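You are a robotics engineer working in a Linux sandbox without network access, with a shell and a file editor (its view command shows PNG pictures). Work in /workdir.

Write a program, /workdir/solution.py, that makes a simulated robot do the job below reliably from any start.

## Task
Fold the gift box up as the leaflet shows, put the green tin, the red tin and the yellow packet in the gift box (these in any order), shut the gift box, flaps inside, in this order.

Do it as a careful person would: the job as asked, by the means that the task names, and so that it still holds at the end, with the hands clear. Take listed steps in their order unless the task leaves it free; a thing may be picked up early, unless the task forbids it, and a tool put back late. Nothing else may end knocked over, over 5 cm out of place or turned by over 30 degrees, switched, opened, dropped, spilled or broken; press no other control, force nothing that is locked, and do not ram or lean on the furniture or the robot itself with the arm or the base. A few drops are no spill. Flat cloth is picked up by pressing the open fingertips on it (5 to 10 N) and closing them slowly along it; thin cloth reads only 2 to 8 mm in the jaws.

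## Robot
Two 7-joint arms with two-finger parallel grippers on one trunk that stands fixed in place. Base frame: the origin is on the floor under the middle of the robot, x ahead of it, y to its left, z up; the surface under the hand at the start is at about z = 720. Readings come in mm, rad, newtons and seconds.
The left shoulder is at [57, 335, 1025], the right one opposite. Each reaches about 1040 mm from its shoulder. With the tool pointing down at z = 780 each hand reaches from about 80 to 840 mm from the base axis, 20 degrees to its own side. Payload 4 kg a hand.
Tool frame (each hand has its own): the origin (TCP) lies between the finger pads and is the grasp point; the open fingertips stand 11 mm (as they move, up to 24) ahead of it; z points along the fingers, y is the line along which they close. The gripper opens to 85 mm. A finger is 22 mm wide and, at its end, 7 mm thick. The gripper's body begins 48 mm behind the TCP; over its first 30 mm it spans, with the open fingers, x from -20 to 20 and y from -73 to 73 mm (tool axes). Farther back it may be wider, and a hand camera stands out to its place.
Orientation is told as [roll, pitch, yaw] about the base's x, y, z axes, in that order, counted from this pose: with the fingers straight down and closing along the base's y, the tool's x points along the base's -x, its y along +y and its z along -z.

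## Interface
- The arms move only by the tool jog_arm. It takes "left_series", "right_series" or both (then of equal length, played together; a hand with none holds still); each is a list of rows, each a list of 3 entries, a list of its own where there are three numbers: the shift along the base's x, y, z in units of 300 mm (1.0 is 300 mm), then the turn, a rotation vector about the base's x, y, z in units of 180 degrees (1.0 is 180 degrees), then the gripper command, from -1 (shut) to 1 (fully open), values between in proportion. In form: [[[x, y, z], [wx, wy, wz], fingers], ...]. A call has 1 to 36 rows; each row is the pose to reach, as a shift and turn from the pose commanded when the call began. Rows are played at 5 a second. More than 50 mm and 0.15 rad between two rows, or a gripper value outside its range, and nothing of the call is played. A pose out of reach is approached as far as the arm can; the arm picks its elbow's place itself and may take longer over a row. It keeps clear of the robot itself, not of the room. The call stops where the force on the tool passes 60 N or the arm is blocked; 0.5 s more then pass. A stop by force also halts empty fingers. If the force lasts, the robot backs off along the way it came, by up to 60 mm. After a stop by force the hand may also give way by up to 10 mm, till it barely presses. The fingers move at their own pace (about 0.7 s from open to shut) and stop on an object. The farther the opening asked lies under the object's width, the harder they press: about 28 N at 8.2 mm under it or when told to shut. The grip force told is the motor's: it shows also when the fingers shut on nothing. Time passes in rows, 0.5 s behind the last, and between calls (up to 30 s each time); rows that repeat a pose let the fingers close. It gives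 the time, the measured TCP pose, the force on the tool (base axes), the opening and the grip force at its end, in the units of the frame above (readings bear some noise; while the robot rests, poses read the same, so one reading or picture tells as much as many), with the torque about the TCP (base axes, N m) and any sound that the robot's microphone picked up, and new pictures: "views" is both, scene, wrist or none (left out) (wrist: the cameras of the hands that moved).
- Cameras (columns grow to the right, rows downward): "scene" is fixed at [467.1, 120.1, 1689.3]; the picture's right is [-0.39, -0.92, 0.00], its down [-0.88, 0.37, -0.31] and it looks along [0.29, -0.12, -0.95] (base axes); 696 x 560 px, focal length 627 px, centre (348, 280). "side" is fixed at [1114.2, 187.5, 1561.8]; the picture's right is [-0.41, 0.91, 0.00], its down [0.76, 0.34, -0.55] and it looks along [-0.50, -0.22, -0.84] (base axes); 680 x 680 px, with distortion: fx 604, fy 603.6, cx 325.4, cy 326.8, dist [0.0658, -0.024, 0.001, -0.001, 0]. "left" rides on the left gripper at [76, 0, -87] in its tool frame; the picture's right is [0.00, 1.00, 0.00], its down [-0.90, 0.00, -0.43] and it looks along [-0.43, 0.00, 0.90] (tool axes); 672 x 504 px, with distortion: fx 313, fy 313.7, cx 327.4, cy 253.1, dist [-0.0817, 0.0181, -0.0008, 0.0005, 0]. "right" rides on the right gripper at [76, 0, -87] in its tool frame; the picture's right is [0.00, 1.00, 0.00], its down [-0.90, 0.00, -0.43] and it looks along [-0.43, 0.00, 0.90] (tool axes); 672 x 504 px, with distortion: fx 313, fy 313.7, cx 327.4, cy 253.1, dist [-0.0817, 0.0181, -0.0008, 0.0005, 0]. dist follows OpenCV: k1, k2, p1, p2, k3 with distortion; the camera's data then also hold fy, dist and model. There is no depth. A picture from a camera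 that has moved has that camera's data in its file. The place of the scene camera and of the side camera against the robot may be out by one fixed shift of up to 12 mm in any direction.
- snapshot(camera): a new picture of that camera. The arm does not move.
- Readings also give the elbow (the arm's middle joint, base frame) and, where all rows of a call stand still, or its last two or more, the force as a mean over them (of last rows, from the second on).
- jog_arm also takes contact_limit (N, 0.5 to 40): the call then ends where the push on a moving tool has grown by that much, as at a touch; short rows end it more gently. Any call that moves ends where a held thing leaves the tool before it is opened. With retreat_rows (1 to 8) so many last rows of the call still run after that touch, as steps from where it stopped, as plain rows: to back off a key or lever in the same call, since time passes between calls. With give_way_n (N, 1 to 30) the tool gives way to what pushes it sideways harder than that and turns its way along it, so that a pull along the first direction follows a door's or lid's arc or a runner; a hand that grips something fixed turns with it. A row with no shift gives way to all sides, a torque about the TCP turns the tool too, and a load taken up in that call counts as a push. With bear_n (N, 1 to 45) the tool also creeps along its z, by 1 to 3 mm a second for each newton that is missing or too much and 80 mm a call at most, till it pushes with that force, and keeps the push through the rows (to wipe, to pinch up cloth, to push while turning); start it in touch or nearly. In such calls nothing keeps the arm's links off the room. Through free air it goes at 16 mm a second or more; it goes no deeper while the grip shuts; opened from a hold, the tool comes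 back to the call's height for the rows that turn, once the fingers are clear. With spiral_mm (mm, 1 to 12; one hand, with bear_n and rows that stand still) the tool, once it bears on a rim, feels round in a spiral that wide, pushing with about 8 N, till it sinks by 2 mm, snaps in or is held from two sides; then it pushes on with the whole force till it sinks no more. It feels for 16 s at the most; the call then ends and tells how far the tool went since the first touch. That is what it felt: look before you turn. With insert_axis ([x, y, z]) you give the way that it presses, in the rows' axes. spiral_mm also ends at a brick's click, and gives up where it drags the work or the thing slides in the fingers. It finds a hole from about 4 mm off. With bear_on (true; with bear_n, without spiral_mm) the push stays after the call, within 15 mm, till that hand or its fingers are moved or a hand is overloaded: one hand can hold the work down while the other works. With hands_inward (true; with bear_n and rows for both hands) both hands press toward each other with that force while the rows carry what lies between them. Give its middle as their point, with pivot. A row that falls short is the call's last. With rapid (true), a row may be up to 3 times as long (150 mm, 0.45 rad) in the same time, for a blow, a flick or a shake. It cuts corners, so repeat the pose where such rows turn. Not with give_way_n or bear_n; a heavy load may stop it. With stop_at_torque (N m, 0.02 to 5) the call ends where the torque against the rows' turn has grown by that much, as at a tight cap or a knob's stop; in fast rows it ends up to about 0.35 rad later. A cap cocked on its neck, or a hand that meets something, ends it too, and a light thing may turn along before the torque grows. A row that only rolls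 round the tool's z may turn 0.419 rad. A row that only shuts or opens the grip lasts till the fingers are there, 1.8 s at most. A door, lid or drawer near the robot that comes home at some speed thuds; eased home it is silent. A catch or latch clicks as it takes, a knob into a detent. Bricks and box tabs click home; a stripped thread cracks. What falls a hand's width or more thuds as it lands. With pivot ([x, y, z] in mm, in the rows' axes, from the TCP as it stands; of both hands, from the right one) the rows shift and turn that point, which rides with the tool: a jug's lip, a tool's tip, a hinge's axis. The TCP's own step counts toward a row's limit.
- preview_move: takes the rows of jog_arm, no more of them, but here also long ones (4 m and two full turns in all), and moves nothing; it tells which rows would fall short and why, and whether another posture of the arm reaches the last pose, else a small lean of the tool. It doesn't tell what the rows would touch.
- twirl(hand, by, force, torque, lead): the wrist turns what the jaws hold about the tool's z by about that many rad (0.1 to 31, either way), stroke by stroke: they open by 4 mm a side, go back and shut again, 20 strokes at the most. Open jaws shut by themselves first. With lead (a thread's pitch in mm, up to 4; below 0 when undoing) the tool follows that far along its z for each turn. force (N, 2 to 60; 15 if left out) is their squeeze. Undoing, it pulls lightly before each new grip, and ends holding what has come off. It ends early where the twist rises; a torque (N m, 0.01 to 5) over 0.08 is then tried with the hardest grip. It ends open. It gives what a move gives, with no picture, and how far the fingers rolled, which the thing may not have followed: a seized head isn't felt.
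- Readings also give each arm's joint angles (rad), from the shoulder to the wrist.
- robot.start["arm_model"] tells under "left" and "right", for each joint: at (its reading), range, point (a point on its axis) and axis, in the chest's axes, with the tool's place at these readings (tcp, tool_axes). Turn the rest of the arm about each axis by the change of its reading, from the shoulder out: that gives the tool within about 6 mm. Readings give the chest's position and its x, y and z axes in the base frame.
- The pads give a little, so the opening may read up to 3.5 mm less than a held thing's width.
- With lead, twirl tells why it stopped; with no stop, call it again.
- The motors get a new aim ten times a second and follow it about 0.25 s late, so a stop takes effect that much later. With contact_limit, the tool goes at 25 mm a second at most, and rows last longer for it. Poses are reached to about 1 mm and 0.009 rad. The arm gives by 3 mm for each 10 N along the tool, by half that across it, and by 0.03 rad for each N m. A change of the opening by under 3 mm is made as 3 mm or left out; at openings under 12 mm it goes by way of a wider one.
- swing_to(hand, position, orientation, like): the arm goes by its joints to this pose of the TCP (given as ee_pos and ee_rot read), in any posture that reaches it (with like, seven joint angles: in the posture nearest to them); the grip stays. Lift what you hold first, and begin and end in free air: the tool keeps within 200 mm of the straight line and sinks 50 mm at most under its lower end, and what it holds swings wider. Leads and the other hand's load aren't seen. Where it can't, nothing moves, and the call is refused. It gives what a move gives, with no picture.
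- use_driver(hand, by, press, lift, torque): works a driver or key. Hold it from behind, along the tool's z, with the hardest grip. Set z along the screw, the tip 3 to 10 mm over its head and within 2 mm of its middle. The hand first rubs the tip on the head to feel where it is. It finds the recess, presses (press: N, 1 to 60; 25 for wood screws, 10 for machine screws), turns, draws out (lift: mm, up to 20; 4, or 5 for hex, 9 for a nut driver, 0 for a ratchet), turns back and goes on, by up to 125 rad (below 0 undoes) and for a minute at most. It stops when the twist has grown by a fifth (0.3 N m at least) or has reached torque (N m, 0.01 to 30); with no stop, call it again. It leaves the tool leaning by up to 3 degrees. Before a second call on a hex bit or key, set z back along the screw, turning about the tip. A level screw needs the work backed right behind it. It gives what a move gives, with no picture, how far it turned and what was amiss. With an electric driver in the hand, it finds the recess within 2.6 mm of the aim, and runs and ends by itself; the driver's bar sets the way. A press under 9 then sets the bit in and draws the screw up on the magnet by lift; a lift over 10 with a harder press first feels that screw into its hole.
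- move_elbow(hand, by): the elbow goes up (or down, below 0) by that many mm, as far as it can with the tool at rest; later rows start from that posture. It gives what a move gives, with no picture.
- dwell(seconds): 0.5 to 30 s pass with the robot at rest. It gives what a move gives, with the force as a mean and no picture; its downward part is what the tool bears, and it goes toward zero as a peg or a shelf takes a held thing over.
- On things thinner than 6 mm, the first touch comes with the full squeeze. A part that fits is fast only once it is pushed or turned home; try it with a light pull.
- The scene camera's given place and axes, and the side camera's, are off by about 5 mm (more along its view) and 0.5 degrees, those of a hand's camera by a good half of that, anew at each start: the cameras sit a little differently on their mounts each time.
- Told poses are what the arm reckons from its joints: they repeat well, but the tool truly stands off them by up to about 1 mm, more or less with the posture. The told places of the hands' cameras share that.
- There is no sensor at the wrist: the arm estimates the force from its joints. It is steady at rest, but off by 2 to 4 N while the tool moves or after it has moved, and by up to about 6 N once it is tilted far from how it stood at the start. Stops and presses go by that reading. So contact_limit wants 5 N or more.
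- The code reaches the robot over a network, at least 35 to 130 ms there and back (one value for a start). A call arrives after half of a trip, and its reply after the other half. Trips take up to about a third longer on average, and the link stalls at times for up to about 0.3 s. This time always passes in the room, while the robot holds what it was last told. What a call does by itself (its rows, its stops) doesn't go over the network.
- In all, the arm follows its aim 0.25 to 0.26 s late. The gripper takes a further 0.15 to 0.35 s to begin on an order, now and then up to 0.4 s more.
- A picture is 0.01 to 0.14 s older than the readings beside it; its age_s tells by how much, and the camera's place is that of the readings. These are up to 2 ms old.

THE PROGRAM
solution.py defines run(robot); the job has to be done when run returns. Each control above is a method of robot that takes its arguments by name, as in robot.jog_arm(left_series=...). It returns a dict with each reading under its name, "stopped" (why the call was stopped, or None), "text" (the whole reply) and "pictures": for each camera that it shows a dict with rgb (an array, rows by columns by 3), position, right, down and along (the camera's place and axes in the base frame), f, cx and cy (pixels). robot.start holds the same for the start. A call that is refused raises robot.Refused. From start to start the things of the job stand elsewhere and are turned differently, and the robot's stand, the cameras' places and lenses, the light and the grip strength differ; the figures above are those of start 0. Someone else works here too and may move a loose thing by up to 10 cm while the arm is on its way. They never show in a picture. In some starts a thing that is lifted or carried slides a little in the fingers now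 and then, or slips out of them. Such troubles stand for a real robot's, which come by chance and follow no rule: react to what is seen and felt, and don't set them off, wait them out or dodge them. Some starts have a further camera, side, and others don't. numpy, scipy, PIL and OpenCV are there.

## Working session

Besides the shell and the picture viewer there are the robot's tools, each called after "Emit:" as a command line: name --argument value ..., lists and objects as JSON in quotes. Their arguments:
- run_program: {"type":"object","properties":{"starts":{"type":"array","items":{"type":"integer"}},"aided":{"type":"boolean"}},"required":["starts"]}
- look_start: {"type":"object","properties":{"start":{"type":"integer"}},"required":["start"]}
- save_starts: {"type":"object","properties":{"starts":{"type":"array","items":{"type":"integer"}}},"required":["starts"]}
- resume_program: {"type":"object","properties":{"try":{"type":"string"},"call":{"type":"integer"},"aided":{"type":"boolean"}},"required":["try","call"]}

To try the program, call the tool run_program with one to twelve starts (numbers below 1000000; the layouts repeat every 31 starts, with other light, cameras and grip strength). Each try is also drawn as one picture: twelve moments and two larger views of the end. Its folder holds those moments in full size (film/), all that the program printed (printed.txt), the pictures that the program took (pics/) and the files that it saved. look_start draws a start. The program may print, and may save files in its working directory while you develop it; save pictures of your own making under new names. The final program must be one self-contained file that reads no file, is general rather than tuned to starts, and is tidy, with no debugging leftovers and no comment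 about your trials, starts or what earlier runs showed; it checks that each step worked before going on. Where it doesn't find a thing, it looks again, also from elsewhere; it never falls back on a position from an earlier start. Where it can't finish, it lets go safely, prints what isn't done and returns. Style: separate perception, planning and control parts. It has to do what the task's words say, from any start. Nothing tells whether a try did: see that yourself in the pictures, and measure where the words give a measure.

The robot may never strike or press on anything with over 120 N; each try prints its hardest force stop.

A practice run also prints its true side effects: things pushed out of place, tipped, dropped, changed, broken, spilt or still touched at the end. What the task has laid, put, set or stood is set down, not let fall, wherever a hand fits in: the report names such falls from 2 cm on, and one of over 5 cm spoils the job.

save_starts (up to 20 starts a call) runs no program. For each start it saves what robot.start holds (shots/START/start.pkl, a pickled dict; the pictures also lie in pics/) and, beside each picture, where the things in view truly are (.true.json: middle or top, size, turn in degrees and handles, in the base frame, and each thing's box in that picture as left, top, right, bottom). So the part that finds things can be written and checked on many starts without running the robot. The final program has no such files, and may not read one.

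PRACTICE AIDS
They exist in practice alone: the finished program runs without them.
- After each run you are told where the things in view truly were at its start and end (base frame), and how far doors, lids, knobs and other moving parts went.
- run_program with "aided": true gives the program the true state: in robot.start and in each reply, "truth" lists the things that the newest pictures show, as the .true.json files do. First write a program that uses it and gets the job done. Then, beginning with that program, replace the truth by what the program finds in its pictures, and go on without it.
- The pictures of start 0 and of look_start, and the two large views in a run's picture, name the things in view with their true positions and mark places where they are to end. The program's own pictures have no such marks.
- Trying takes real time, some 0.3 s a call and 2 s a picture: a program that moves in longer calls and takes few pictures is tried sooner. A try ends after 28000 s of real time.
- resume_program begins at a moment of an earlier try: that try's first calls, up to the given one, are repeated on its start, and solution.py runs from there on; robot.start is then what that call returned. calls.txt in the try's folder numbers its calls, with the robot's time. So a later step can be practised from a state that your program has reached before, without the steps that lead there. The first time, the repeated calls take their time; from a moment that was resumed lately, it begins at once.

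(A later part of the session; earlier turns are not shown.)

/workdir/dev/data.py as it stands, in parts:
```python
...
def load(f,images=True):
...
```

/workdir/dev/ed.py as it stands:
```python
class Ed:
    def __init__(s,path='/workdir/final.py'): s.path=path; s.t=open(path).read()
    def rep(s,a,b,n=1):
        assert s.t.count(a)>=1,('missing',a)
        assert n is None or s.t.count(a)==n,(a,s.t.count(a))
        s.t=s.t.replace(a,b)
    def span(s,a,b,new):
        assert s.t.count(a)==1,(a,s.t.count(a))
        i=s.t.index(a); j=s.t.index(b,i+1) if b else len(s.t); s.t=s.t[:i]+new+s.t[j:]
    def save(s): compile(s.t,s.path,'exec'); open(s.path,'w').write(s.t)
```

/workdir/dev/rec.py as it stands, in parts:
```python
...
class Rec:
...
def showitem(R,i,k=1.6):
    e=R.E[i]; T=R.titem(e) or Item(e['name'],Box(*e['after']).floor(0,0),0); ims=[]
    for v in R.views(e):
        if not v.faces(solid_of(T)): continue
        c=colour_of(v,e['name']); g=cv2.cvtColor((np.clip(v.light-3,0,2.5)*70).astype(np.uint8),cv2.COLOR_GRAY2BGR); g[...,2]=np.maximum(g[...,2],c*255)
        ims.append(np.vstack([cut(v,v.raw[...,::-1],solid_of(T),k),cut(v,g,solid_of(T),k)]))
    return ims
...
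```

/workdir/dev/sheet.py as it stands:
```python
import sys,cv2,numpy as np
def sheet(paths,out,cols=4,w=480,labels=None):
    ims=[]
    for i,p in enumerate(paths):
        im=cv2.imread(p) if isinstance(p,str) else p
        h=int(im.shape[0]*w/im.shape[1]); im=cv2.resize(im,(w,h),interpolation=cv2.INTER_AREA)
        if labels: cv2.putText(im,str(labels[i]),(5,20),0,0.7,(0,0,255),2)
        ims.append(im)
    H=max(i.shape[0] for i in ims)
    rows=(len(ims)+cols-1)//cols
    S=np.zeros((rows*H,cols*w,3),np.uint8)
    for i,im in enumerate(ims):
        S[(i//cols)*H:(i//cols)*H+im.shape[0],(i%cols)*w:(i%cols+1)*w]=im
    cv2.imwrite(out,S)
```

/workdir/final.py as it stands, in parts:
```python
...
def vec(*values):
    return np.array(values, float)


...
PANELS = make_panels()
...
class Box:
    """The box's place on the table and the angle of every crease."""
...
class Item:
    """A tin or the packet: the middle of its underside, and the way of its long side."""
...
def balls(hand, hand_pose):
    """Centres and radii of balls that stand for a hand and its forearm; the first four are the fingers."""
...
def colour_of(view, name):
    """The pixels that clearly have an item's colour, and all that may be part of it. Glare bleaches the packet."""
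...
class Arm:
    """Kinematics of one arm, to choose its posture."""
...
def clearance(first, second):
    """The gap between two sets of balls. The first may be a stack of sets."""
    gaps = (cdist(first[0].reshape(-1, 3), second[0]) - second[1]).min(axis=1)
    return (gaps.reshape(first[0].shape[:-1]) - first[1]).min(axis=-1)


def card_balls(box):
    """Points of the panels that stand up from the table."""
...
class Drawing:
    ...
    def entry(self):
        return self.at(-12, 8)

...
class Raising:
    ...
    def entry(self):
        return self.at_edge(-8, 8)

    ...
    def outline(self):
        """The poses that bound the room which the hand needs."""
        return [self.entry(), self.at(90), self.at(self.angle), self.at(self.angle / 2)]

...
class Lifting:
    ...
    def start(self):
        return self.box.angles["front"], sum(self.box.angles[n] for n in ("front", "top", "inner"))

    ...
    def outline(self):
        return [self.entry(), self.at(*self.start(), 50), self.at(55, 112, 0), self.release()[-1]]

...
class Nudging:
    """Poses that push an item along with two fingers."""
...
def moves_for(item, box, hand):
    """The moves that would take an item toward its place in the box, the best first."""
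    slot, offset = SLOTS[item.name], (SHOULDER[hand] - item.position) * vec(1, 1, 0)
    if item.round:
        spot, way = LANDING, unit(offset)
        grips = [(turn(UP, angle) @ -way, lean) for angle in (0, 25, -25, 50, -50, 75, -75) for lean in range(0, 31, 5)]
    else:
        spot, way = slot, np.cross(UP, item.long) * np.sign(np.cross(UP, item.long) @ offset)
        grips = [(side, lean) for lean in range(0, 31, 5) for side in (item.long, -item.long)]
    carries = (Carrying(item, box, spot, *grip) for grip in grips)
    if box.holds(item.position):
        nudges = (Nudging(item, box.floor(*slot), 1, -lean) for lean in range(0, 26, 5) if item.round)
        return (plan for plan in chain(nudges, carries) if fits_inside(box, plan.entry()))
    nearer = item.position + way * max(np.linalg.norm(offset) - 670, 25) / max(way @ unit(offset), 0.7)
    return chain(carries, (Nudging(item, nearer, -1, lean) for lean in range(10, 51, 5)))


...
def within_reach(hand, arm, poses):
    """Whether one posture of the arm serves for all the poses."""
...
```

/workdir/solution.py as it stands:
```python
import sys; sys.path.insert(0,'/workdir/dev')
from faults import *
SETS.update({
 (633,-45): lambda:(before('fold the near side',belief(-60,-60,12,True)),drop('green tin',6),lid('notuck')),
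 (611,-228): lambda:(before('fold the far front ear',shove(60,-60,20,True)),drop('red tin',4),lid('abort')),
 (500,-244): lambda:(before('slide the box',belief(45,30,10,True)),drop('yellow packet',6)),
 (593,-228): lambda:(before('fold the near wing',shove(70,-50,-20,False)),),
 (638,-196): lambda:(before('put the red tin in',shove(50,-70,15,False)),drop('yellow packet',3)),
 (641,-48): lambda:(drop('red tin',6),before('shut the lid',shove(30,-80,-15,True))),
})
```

View /workdir/dev/a.png

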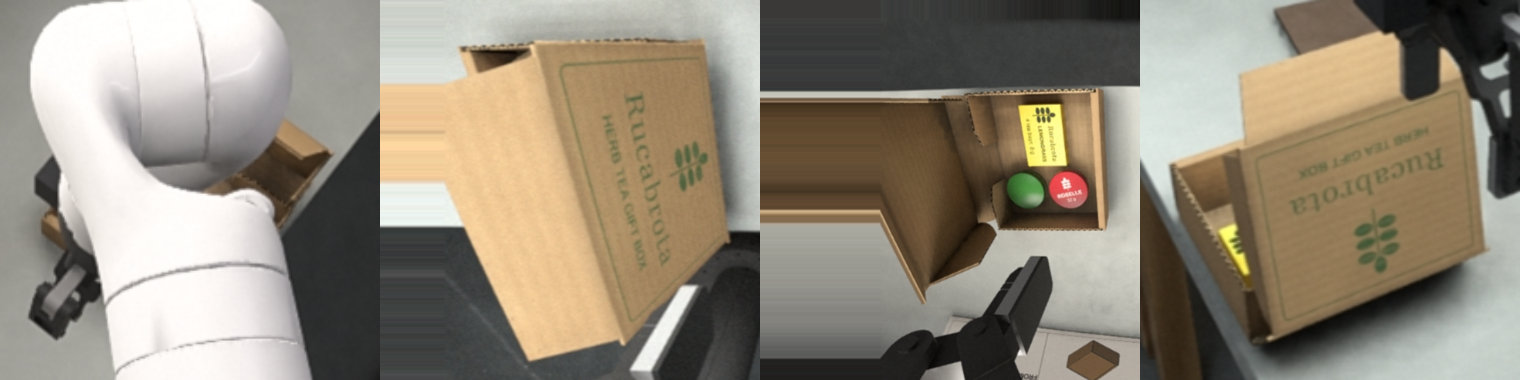

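```bash
cd /workdir; grep -A400 "TRY shut the lid 3" runs/059_start124/log.txt | cut -c1-175 | sed -n 10,24p;  grep -A400 "TRY shut the lid 2" runs/059_start125/log.txt | cut -c1-175 | sed -n 10,24p; grep "READ.*shut" runs/059_start125/log.txt; grep '^#' runs/059_start125/log.txt | grep -A300 "TRY put the red tin in 1" | grep "red tin" | cut -c1-130 | head -40; python - <<'E'
import sys; sys.path.insert(0,'dev')
from rec import *
R=Rec('059_125')
i=[k for k,e in enumerate(R.E) if e['kind']=='item' and e['name']=='red tin' and 'red tin in' in e['what']][3]
ims=showitem(R,i,3.0)
cv2.imwrite('dev/a.png',np.hstack([i[:300] for i in ims]))
E
```

```text
[773] t=1639.4 jog_arm Rx9 | l p=576.4,27.4,792.8 F=-0.3,2.3,16.1 w=0.0/23 | r p=579.7,-370.6,910.6 F=-2.7,1.6,1.0 w=12.0/0 
# GLANCE e134 True 577,-65,180 err -0.8,1.9,0.5
[777] t=1645.7 jog_arm Rx27 | l p=576.3,27.7,792.6 F=-0.2,2.6,16.2 w=0.0/23 | r p=577.9,-139.2,793.2 F=-1.3,0.2,2.2 w=64.4/0 
[778] t=1647.9 jog_arm Lx8 | l p=576.4,1.9,909.8 F=0.9,1.4,-2.4 w=0.0/25 | r p=577.9,-139.6,793.2 F=-2.7,0.2,2.0 w=64.4/0 
[779] t=1649.0 jog_arm Lx3 Rx3 | l p=576.9,2.7,876.2 F=-0.6,2.2,-2.0 w=0.0/25 | r p=577.9,-139.4,793.1 F=-2.2,0.5,1.9 w=64.4/0 
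[780] t=1650.2 jog_arm Lx3 Rx3 | l p=576.4,4.8,864.9 F=0.4,1.8,-2.2 w=0.0/23 | r p=577.7,-138.1,793.5 F=-2.6,0.3,1.8 w=64.4/0 
[781] t=1651.3 jog_arm Lx3 Rx3 | l p=576.7,4.6,851.1 F=2.6,2.4,-2.4 w=0.0/23 | r p=577.7,-136.9,792.2 F=-2.3,1.7,2.4 w=64.4/0 
[782] t=1652.5 jog_arm Lx3 Rx3 | l p=576.9,4.7,836.2 F=1.4,3.3,-1.7 w=0.0/23 | r p=578.0,-134.7,791.8 F=-2.8,0.0,1.9 w=64.4/1 
[783] t=1653.7 jog_arm Lx3 Rx3 | l p=576.3,7.3,823.6 F=1.6,2.1,-1.2 w=0.0/23 | r p=577.9,-133.0,790.7 F=-2.5,1.2,3.3 w=62.3/0 
[784] t=1654.8 jog_arm Lx3 Rx3 | l p=576.5,11.3,811.6 F=1.8,1.9,-2.3 w=0.0/24 | r p=577.8,-131.0,789.9 F=-3.4,1.1,3.1 w=62.3/0 
[785] t=1656.0 jog_arm Lx3 Rx3 | l p=577.3,14.5,802.7 F=-0.9,1.1,5.5 w=0.0/23 | r p=577.7,-129.1,789.3 F=-1.9,0.8,4.3 w=59.1/0 
[786] t=1657.3 jog_arm Lx4 | l p=576.3,51.6,857.7 F=0.4,2.0,-2.3 w=0.0/26 | r p=577.8,-129.6,789.3 F=-2.3,-0.1,4.6 w=59.1/0 
[787] t=1659.7 jog_arm Lx9 Rx9 | l p=577.4,-14.8,804.5 F=0.4,0.2,5.2 w=0.0/23 | r p=578.4,-126.7,787.9 F=-2.1,0.2,4.6 w=56.4/1 
[788] t=1670.2 dwell  | l p=577.5,-14.4,804.1 F=0.4,0.6,5.2 w=0.0/24 | r p=578.5,-126.4,788.0 F=-1.8,0.7,4.5 w=55.9/0 
[789] t=1671.4 jog_arm Rx3 | l p=577.5,-14.5,804.0 F=0.4,0.7,5.2 w=0.0/23 | r p=577.6,-159.0,859.6 F=-1.2,1.7,1.3 w=69.2/0 
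# GLANCE e192 True 528,-71,180 err 0.5,1.8,-0.4
[802] t=1872.2 jog_arm Rx27 | l p=528.4,19.3,793.8 F=-3.3,1.8,16.9 w=0.0/30 | r p=527.0,-146.6,793.6 F=-2.8,-2.1,2.0 w=63.2/0 
[803] t=1874.2 jog_arm Lx7 | l p=527.6,-2.6,896.4 F=0.3,0.2,-1.2 w=0.0/29 | r p=526.2,-145.7,793.2 F=-2.1,0.4,3.0 w=63.6/1 
[804] t=1875.4 jog_arm Lx3 Rx3 | l p=528.1,-3.0,877.0 F=-0.1,1.2,1.7 w=0.0/30 | r p=526.2,-145.3,792.7 F=-1.4,0.8,1.0 w=63.2/0 
[805] t=1876.6 jog_arm Lx3 Rx3 | l p=527.8,-1.3,865.7 F=1.0,1.2,1.7 w=0.0/30 | r p=527.3,-145.0,792.6 F=-1.0,-2.1,1.1 w=63.6/2 
[806] t=1877.8 jog_arm Lx3 Rx3 | l p=527.9,0.3,851.3 F=0.3,2.8,0.3 w=0.0/30 | r p=527.3,-144.4,791.9 F=0.0,-2.1,2.5 w=60.9/2 
[807] t=1879.0 jog_arm Lx3 Rx3 | l p=528.4,0.2,836.7 F=-1.9,4.4,2.5 w=0.0/30 | r p=527.4,-142.7,791.0 F=0.5,-3.9,2.5 w=61.1/2 
[808] t=1880.2 jog_arm Lx3 Rx3 | l p=528.4,2.9,824.1 F=-0.4,4.1,0.2 w=0.0/30 | r p=527.3,-141.7,790.0 F=-0.2,-4.6,2.6 w=58.8/3 
[809] t=1881.4 jog_arm Lx3 Rx3 | l p=528.2,6.5,812.0 F=-1.2,2.5,0.0 w=0.0/30 | r p=527.0,-139.0,789.0 F=0.6,-3.9,2.7 w=58.4/2 
[810] t=1882.6 jog_arm Lx3 Rx3 | l p=527.4,11.0,799.2 F=-3.1,3.5,4.1 w=0.0/30 | r p=526.3,-136.5,787.6 F=-1.7,-4.4,1.4 w=56.1/2 
[811] t=1884.2 jog_arm Lx4 | l p=528.0,44.4,857.6 F=-0.7,1.7,-0.1 w=0.0/28 | r p=527.0,-135.1,788.0 F=-0.8,-1.2,3.5 w=55.6/0 
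[812] t=1886.5 jog_arm Lx9 Rx9 | l p=528.1,-19.5,800.3 F=0.4,-0.5,0.3 w=0.0/28 | r p=527.0,-132.7,785.9 F=-0.8,0.5,2.3 w=55.6/0 
[813] t=1897.1 dwell  | l p=528.1,-19.5,800.2 F=0.3,-0.4,0.2 w=0.0/28 | r p=527.0,-132.7,786.0 F=-0.8,0.5,2.3 w=55.6/0 
[814] t=1898.3 jog_arm Rx3 | l p=528.1,-19.5,800.2 F=0.2,-0.3,0.1 w=0.0/29 | r p=526.6,-165.7,859.7 F=-0.3,0.8,1.6 w=69.5/0 
[815] t=1901.1 jog_arm Lx11 | l p=527.7,-22.7,905.2 F=-1.0,-0.2,-0.7 w=0.0/28 | r p=526.6,-165.5,859.1 F=-0.3,0.6,1.3 w=69.5/0 
# READ e188 [772] shut the lid True 529,-44,179 err 0.9,1.9,-0.8 back=37/52 lid=32/22
# READ e190 [789] shut the lid True 528,-71,180 err 0.5,1.8,-0.4 
# READ e193 [823] shut the lid True 527,-69,180 err 0.8,-1.5,-0.3 back=88/88 lid=87/93
# TRY put the red tin in 1 [540]
# ITEM e81 red tin [738. 185. 726.] [-205. -257.] err [ 2.6 -0.1  0. ]
# ITEM e84 red tin [735. 186. 726.] [-203. -258.] err [0.2 0.5 0. ]
# ITEM e87 red tin [734. 186. 726.] [-201. -258.] err [-0.9  0.8  0. ]
# While trying to put the red tin in: the red tin was not carried to the box
# READ e90 [562] put the red tin in True 534,-75,180 err 1.2,0.7,-0.4 
# ITEM e91 red tin [604.  35. 726.] [ -69. -111.] err [0.4 1.  6. ]
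# TRY put the red tin in 2 [562]
# ITEM e92 red tin [604.  35. 726.] [ -69. -111.] err [0.4 1.  6. ]
# ITEM e95 red tin [606.  35. 726.] [ -71. -111.] err [1.8 0.9 6. ]
# ITEM e98 red tin [605.  35. 726.] [ -70. -110.] err [1.1 0.5 6. ]
# While trying to put the red tin in: stopped in row 4 (left hand): the force on the tool changed by as much as was asked; the com
# READ e101 [582] put the red tin in True 537,-71,180 err 1.3,0.1,-0.5 
# ITEM e102 red tin [604.  36. 726.] [ -66. -107.] err [ 0.5 -0.2  6. ]
# TRY put the red tin in 3 [582]
# ITEM e103 red tin [604.  36. 726.] [ -66. -107.] err [ 0.5 -0.2  6. ]
# ITEM e106 red tin [605.  37. 726.] [ -67. -108.] err [1.1 0.8 6. ]
# ITEM e109 red tin [605.  36. 726.] [ -66. -108.] err [0.5 0.3 6. ]
# While trying to put the red tin in: stopped in row 4 (left hand): the force on the tool changed by as much as was asked; the com
# READ e112 [602] put the red tin in True 542,-65,179 err 0.9,1.0,-0.6 
# ITEM e113 red tin [605.  42. 726.] [ -62. -107.] err [0.2 0.5 6. ]
# TRY put the red tin in 4 [602]
# ITEM e114 red tin [605.  42. 726.] [ -62. -107.] err [0.2 0.5 6. ]
# ITEM e117 red tin [607.  42. 726.] [ -64. -107.] err [1.6 0.7 6. ]
# ITEM e120 red tin [606.  42. 726.] [ -63. -107.] err [0.9 0.5 6. ]
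# While trying to put the red tin in: stopped in row 4 (left hand): the force on the tool changed by as much as was asked; the com
# READ e123 [622] put the red tin in True 544,-63,179 err 1.6,0.8,-0.8 
# ITEM e124 red tin [606.  42. 726.] [ -61. -106.] err [ 0.2 -0.1  6. ]
# TRY put the red tin in 5 [622]
# ITEM e125 red tin [606.  42. 726.] [ -61. -106.] err [ 0.2 -0.1  6. ]
# ITEM e128 red tin [607.  43. 726.] [ -61. -107.] err [0.6 0.8 6. ]
# ITEM e131 red tin [607.  43. 726.] [ -62. -107.] err [0.8 1.4 6. ]
# While trying to put the red tin in: stopped in row 4 (left hand): the force on the tool changed by as much as was asked; the com
# READ e134 [642] put the red tin in True 546,-60,179 err 0.7,1.4,0.1 
# ITEM e135 red tin [607.  46. 726.] [ -59. -107.] err [0.6 0.3 6. ]
# TRY put the red tin in 6 [642]
# ITEM e136 red tin [607.  46. 726.] [ -59. -107.] err [0.6 0.3 6. ]
# ITEM e139 red tin [607.  47. 726.] [ -59. -108.] err [0.6 1.2 6. ]
# ITEM e142 red tin [606.  47. 726.] [ -59. -108.] err [0.  1.1 6. ]
# While trying to put the red tin in: stopped in row 7 (left hand): the force on the tool changed by as much as was asked; the comTraceback (most recent call last):
  File "<stdin>", line 5, in <module>
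  File "/workdir/dev/rec.py", line 42, in showitem
    c=colour_of(v,e['name']); g=cv2.cvtColor((np.clip(v.light-3,0,2.5)*70).astype(np.uint8),cv2.COLOR_GRAY2BGR); g[...,2]=np.maximum(g[...,2],c*255)
                                                                                                                 ~^^^^^^^
ValueError: could not broadcast input array from shape (510,560,696) into shape (560,696)
```

View /workdir/dev/a.png

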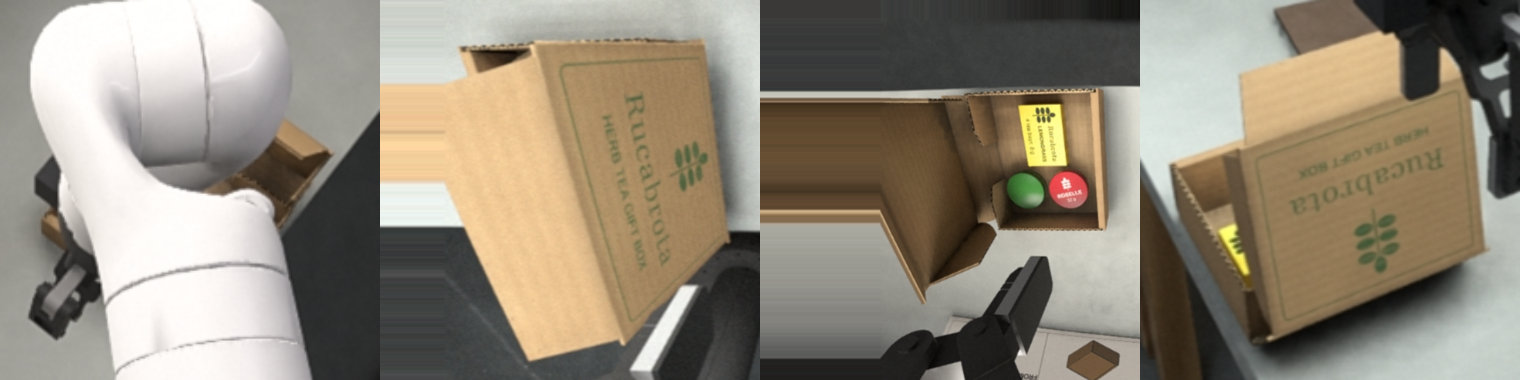

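```bash
cd /workdir; grep '^# ITEM' runs/059_*/log.txt | awk -F'err' '{s=$2; gsub(/[\[\]]/,"",s); split(s,a," "); if (sqrt(a[1]*a[1]+a[2]*a[2])>4.5 || $0 ~ /None/) print}' | cut -c1-150; python - <<'E'
import sys; sys.path.insert(0,'dev')
from ed import Ed
e=Ed()
e.rep('''    return chain(carries, (Nudging(item, nearer, -1, lean) for lean in range(10, 51, 5)))
''','''    draws, card = (Nudging(item, nearer, -1, lean) for lean in range(10, 51, 5)), card_balls(box)
    return (plan for plan in chain(carries, draws) if clearance(balls(hand, plan.entry()), card) > 0)
''')
e.rep("(0, 25, -25, 50, -50, 75, -75)","(0, 25, -25, 50, -50, 75, -75, 90)")
e.save()
r=Ed('/workdir/dev/rec.py'); r.rep("c=colour_of(v,e['name']);","c=colour_of(v,e['name'])[1];"); r.save()
E
cat > dev/t_moves.py <<'E'
import sys,pickle,time; sys.path.insert(0,'/workdir')
from final import *
st=pickle.load(open('/workdir/shots/0/start.pkl','rb')); arm=Arm(st,'left')
A={n:90 for n in PANELS if 'side' in n or 'ear' in n.split()}; A.update(front=90,top=90,inner=90,back=38,flap=57); A['near wing']=A['far wing']=97
rng=np.random.default_rng(0)
for bx in (485,585):
    box=Box(bx,-70,180,A)
    for name in ('red tin','yellow packet'):
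        print(bx,name)
        for y in range(330,-1,-30):
            row=''
            for x in range(bx-60,1000,30):
                it=Item(name,vec(x,y+45,726),rng.uniform(0,180))
                p=next((p for p in moves_for(it,box,'left') if within_reach('left',arm,p.outline())),None)
                row+='.' if p is None else type(p).__name__[0]
            print(y+45,row)
E
export OMP_NUM_THREADS=1 OPENBLAS_NUM_THREADS=1; time python dev/t_moves.py
```

```text
runs/059_start124/log.txt:# ITEM e58 yellow packet None None
runs/059_start124/log.txt:# ITEM e70 red tin [813. 196. 726.] [-235. -263.] err [8.3 0.4 0. ]
runs/059_start124/log.txt:# ITEM e108 yellow packet [892. 185. 726.] [-314. -250.] err [-12.1  -0.    0. ]
runs/059_start125/log.txt:# ITEM e99 green tin [ 569. -119.  723.] [-35.  44.] err [-7.1 -6.4  0. ]
runs/059_start125/log.txt:# ITEM e156 green tin [ 559. -113.  723.] [-30.  42.] err [-11.4  -7.8   0. ]
runs/059_start125/log.txt:# ITEM e181 green tin None None
runs/059_start132/log.txt:# ITEM e81 green tin [ 526. -170.  723.] [-40.  49.] err [ -3.9 -10.7   0. ]
runs/059_start136/log.txt:# ITEM e56 green tin [841. 117. 726.] [-309. -190.] err [ 4.3 -2.1  0. ]
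runs/059_start136/log.txt:# ITEM e110 green tin [ 572. -118.  723.] [-41.  47.] err [-2.5 -7.6  0. ]
runs/059_start140/log.txt:# ITEM e120 green tin [ 573. -137.  723.] [-45.  44.] err [-0.2 -5.3  0. ]
runs/059_start141/log.txt:# ITEM e93 yellow packet [521. 219. 726.] [   7. -287.] err [-4.3  1.8  0. ]
485 red tin
375 CCCCCCCCCCCCCCCCCN..
345 CCCCCCCCCCCCCCCCCN..
315 CCCCCCCCCCCCCCCCCN..
285 CCCCCCCCCCCCCCCCCN..
255 CCCCCCCCCCCCCCCCCN..
225 CCCCCCCCCCCCCCCCCN..
195 CCCCCCCCCCCCCCCCCN..
165 CCCCCCCCCCCCCCCCCN..
135 CCCCCCCCCCCCCCCCC...
105 CCCCCCCCCCCCCCCCN...
75 CCCCCCCCCCCCCCCCN...
45 CCCCCCCCCCCCCCCCN...
485 yellow packet
375 CCCCCCCCCCCCCCNNC...
345 CCCCCCCCCCCCCCCCCN..
315 CCCCCCCCCCCCNNNNC...
285 CCCCCCCCCCCCCNNC....
255 CCCCCCCCCCCCNCCC.N..
225 CCCCCCCCCCCCCCCN....
195 CCCCCCCCCCCCCCNC.N..
165 CCCCCCCCCCCCCCC.....
135 CCCCCCCCCCCCCNCC....
105 CCCCCCCCCCCCCNCNN...
75 CCCCCCCCCCCCCNNN....
45 ...CNCCCCCCCNNC.....
585 red tin
375 CCCCCCCCCCCCCCN.
345 CCCCCCCCCCCCCCN.
315 CCCCCCCCCCCCCCN.
285 CCCCCCCCCCCCCCN.
255 CCCCCCCCCCCCCCN.
225 CCCCCCCCCCCCCCN.
195 CCCCCCCCCCCCCCN.
165 CCCCCCCCCCCCCCN.
135 CCCCCCCCCCCCCN..
105 CCCCCCCCCCCCCN..
75 CCCCCCCCCCCCCN..
45 CCCCCCCCCCCCNN..
585 yellow packet
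375 CCCCCCCCCCCNCC..
345 CCCCCCCCCNCNCC..
315 CCCCCCCCCNCCCC..
285 CCCCCCCCCNCNNN..
255 CCCCCCCCCCCCC...
225 CCCCCCCCCCCCN...
195 CCCCCCCCCCCCNC..
165 CCCCCCCCCCCNNNN.
135 CCCCCCCCCCCNC...
105 CCCCCCCCCCCCCN..
75 CCCCCCCCNNNN....
45 C..CNCNCCNNN....
real	0m32.295s
user	0m32.144s
sys	0m0.040s
```

```bash
cd /workdir; printf "import sys; sys.path.insert(0,'/workdir/dev')\nfrom watch import run\n" > solution.py; python -c "
import random; random.seed(5)
L=[2,3,4,5,6,7,9,10,11,13,14,15]
print([l+31*random.randint(10,30000) for l in L])"
```

```text
[633053, 259783, 753800, 364503, 808052, 701661, 855113, 751884, 662636, 538731, 29774, 853941]
```

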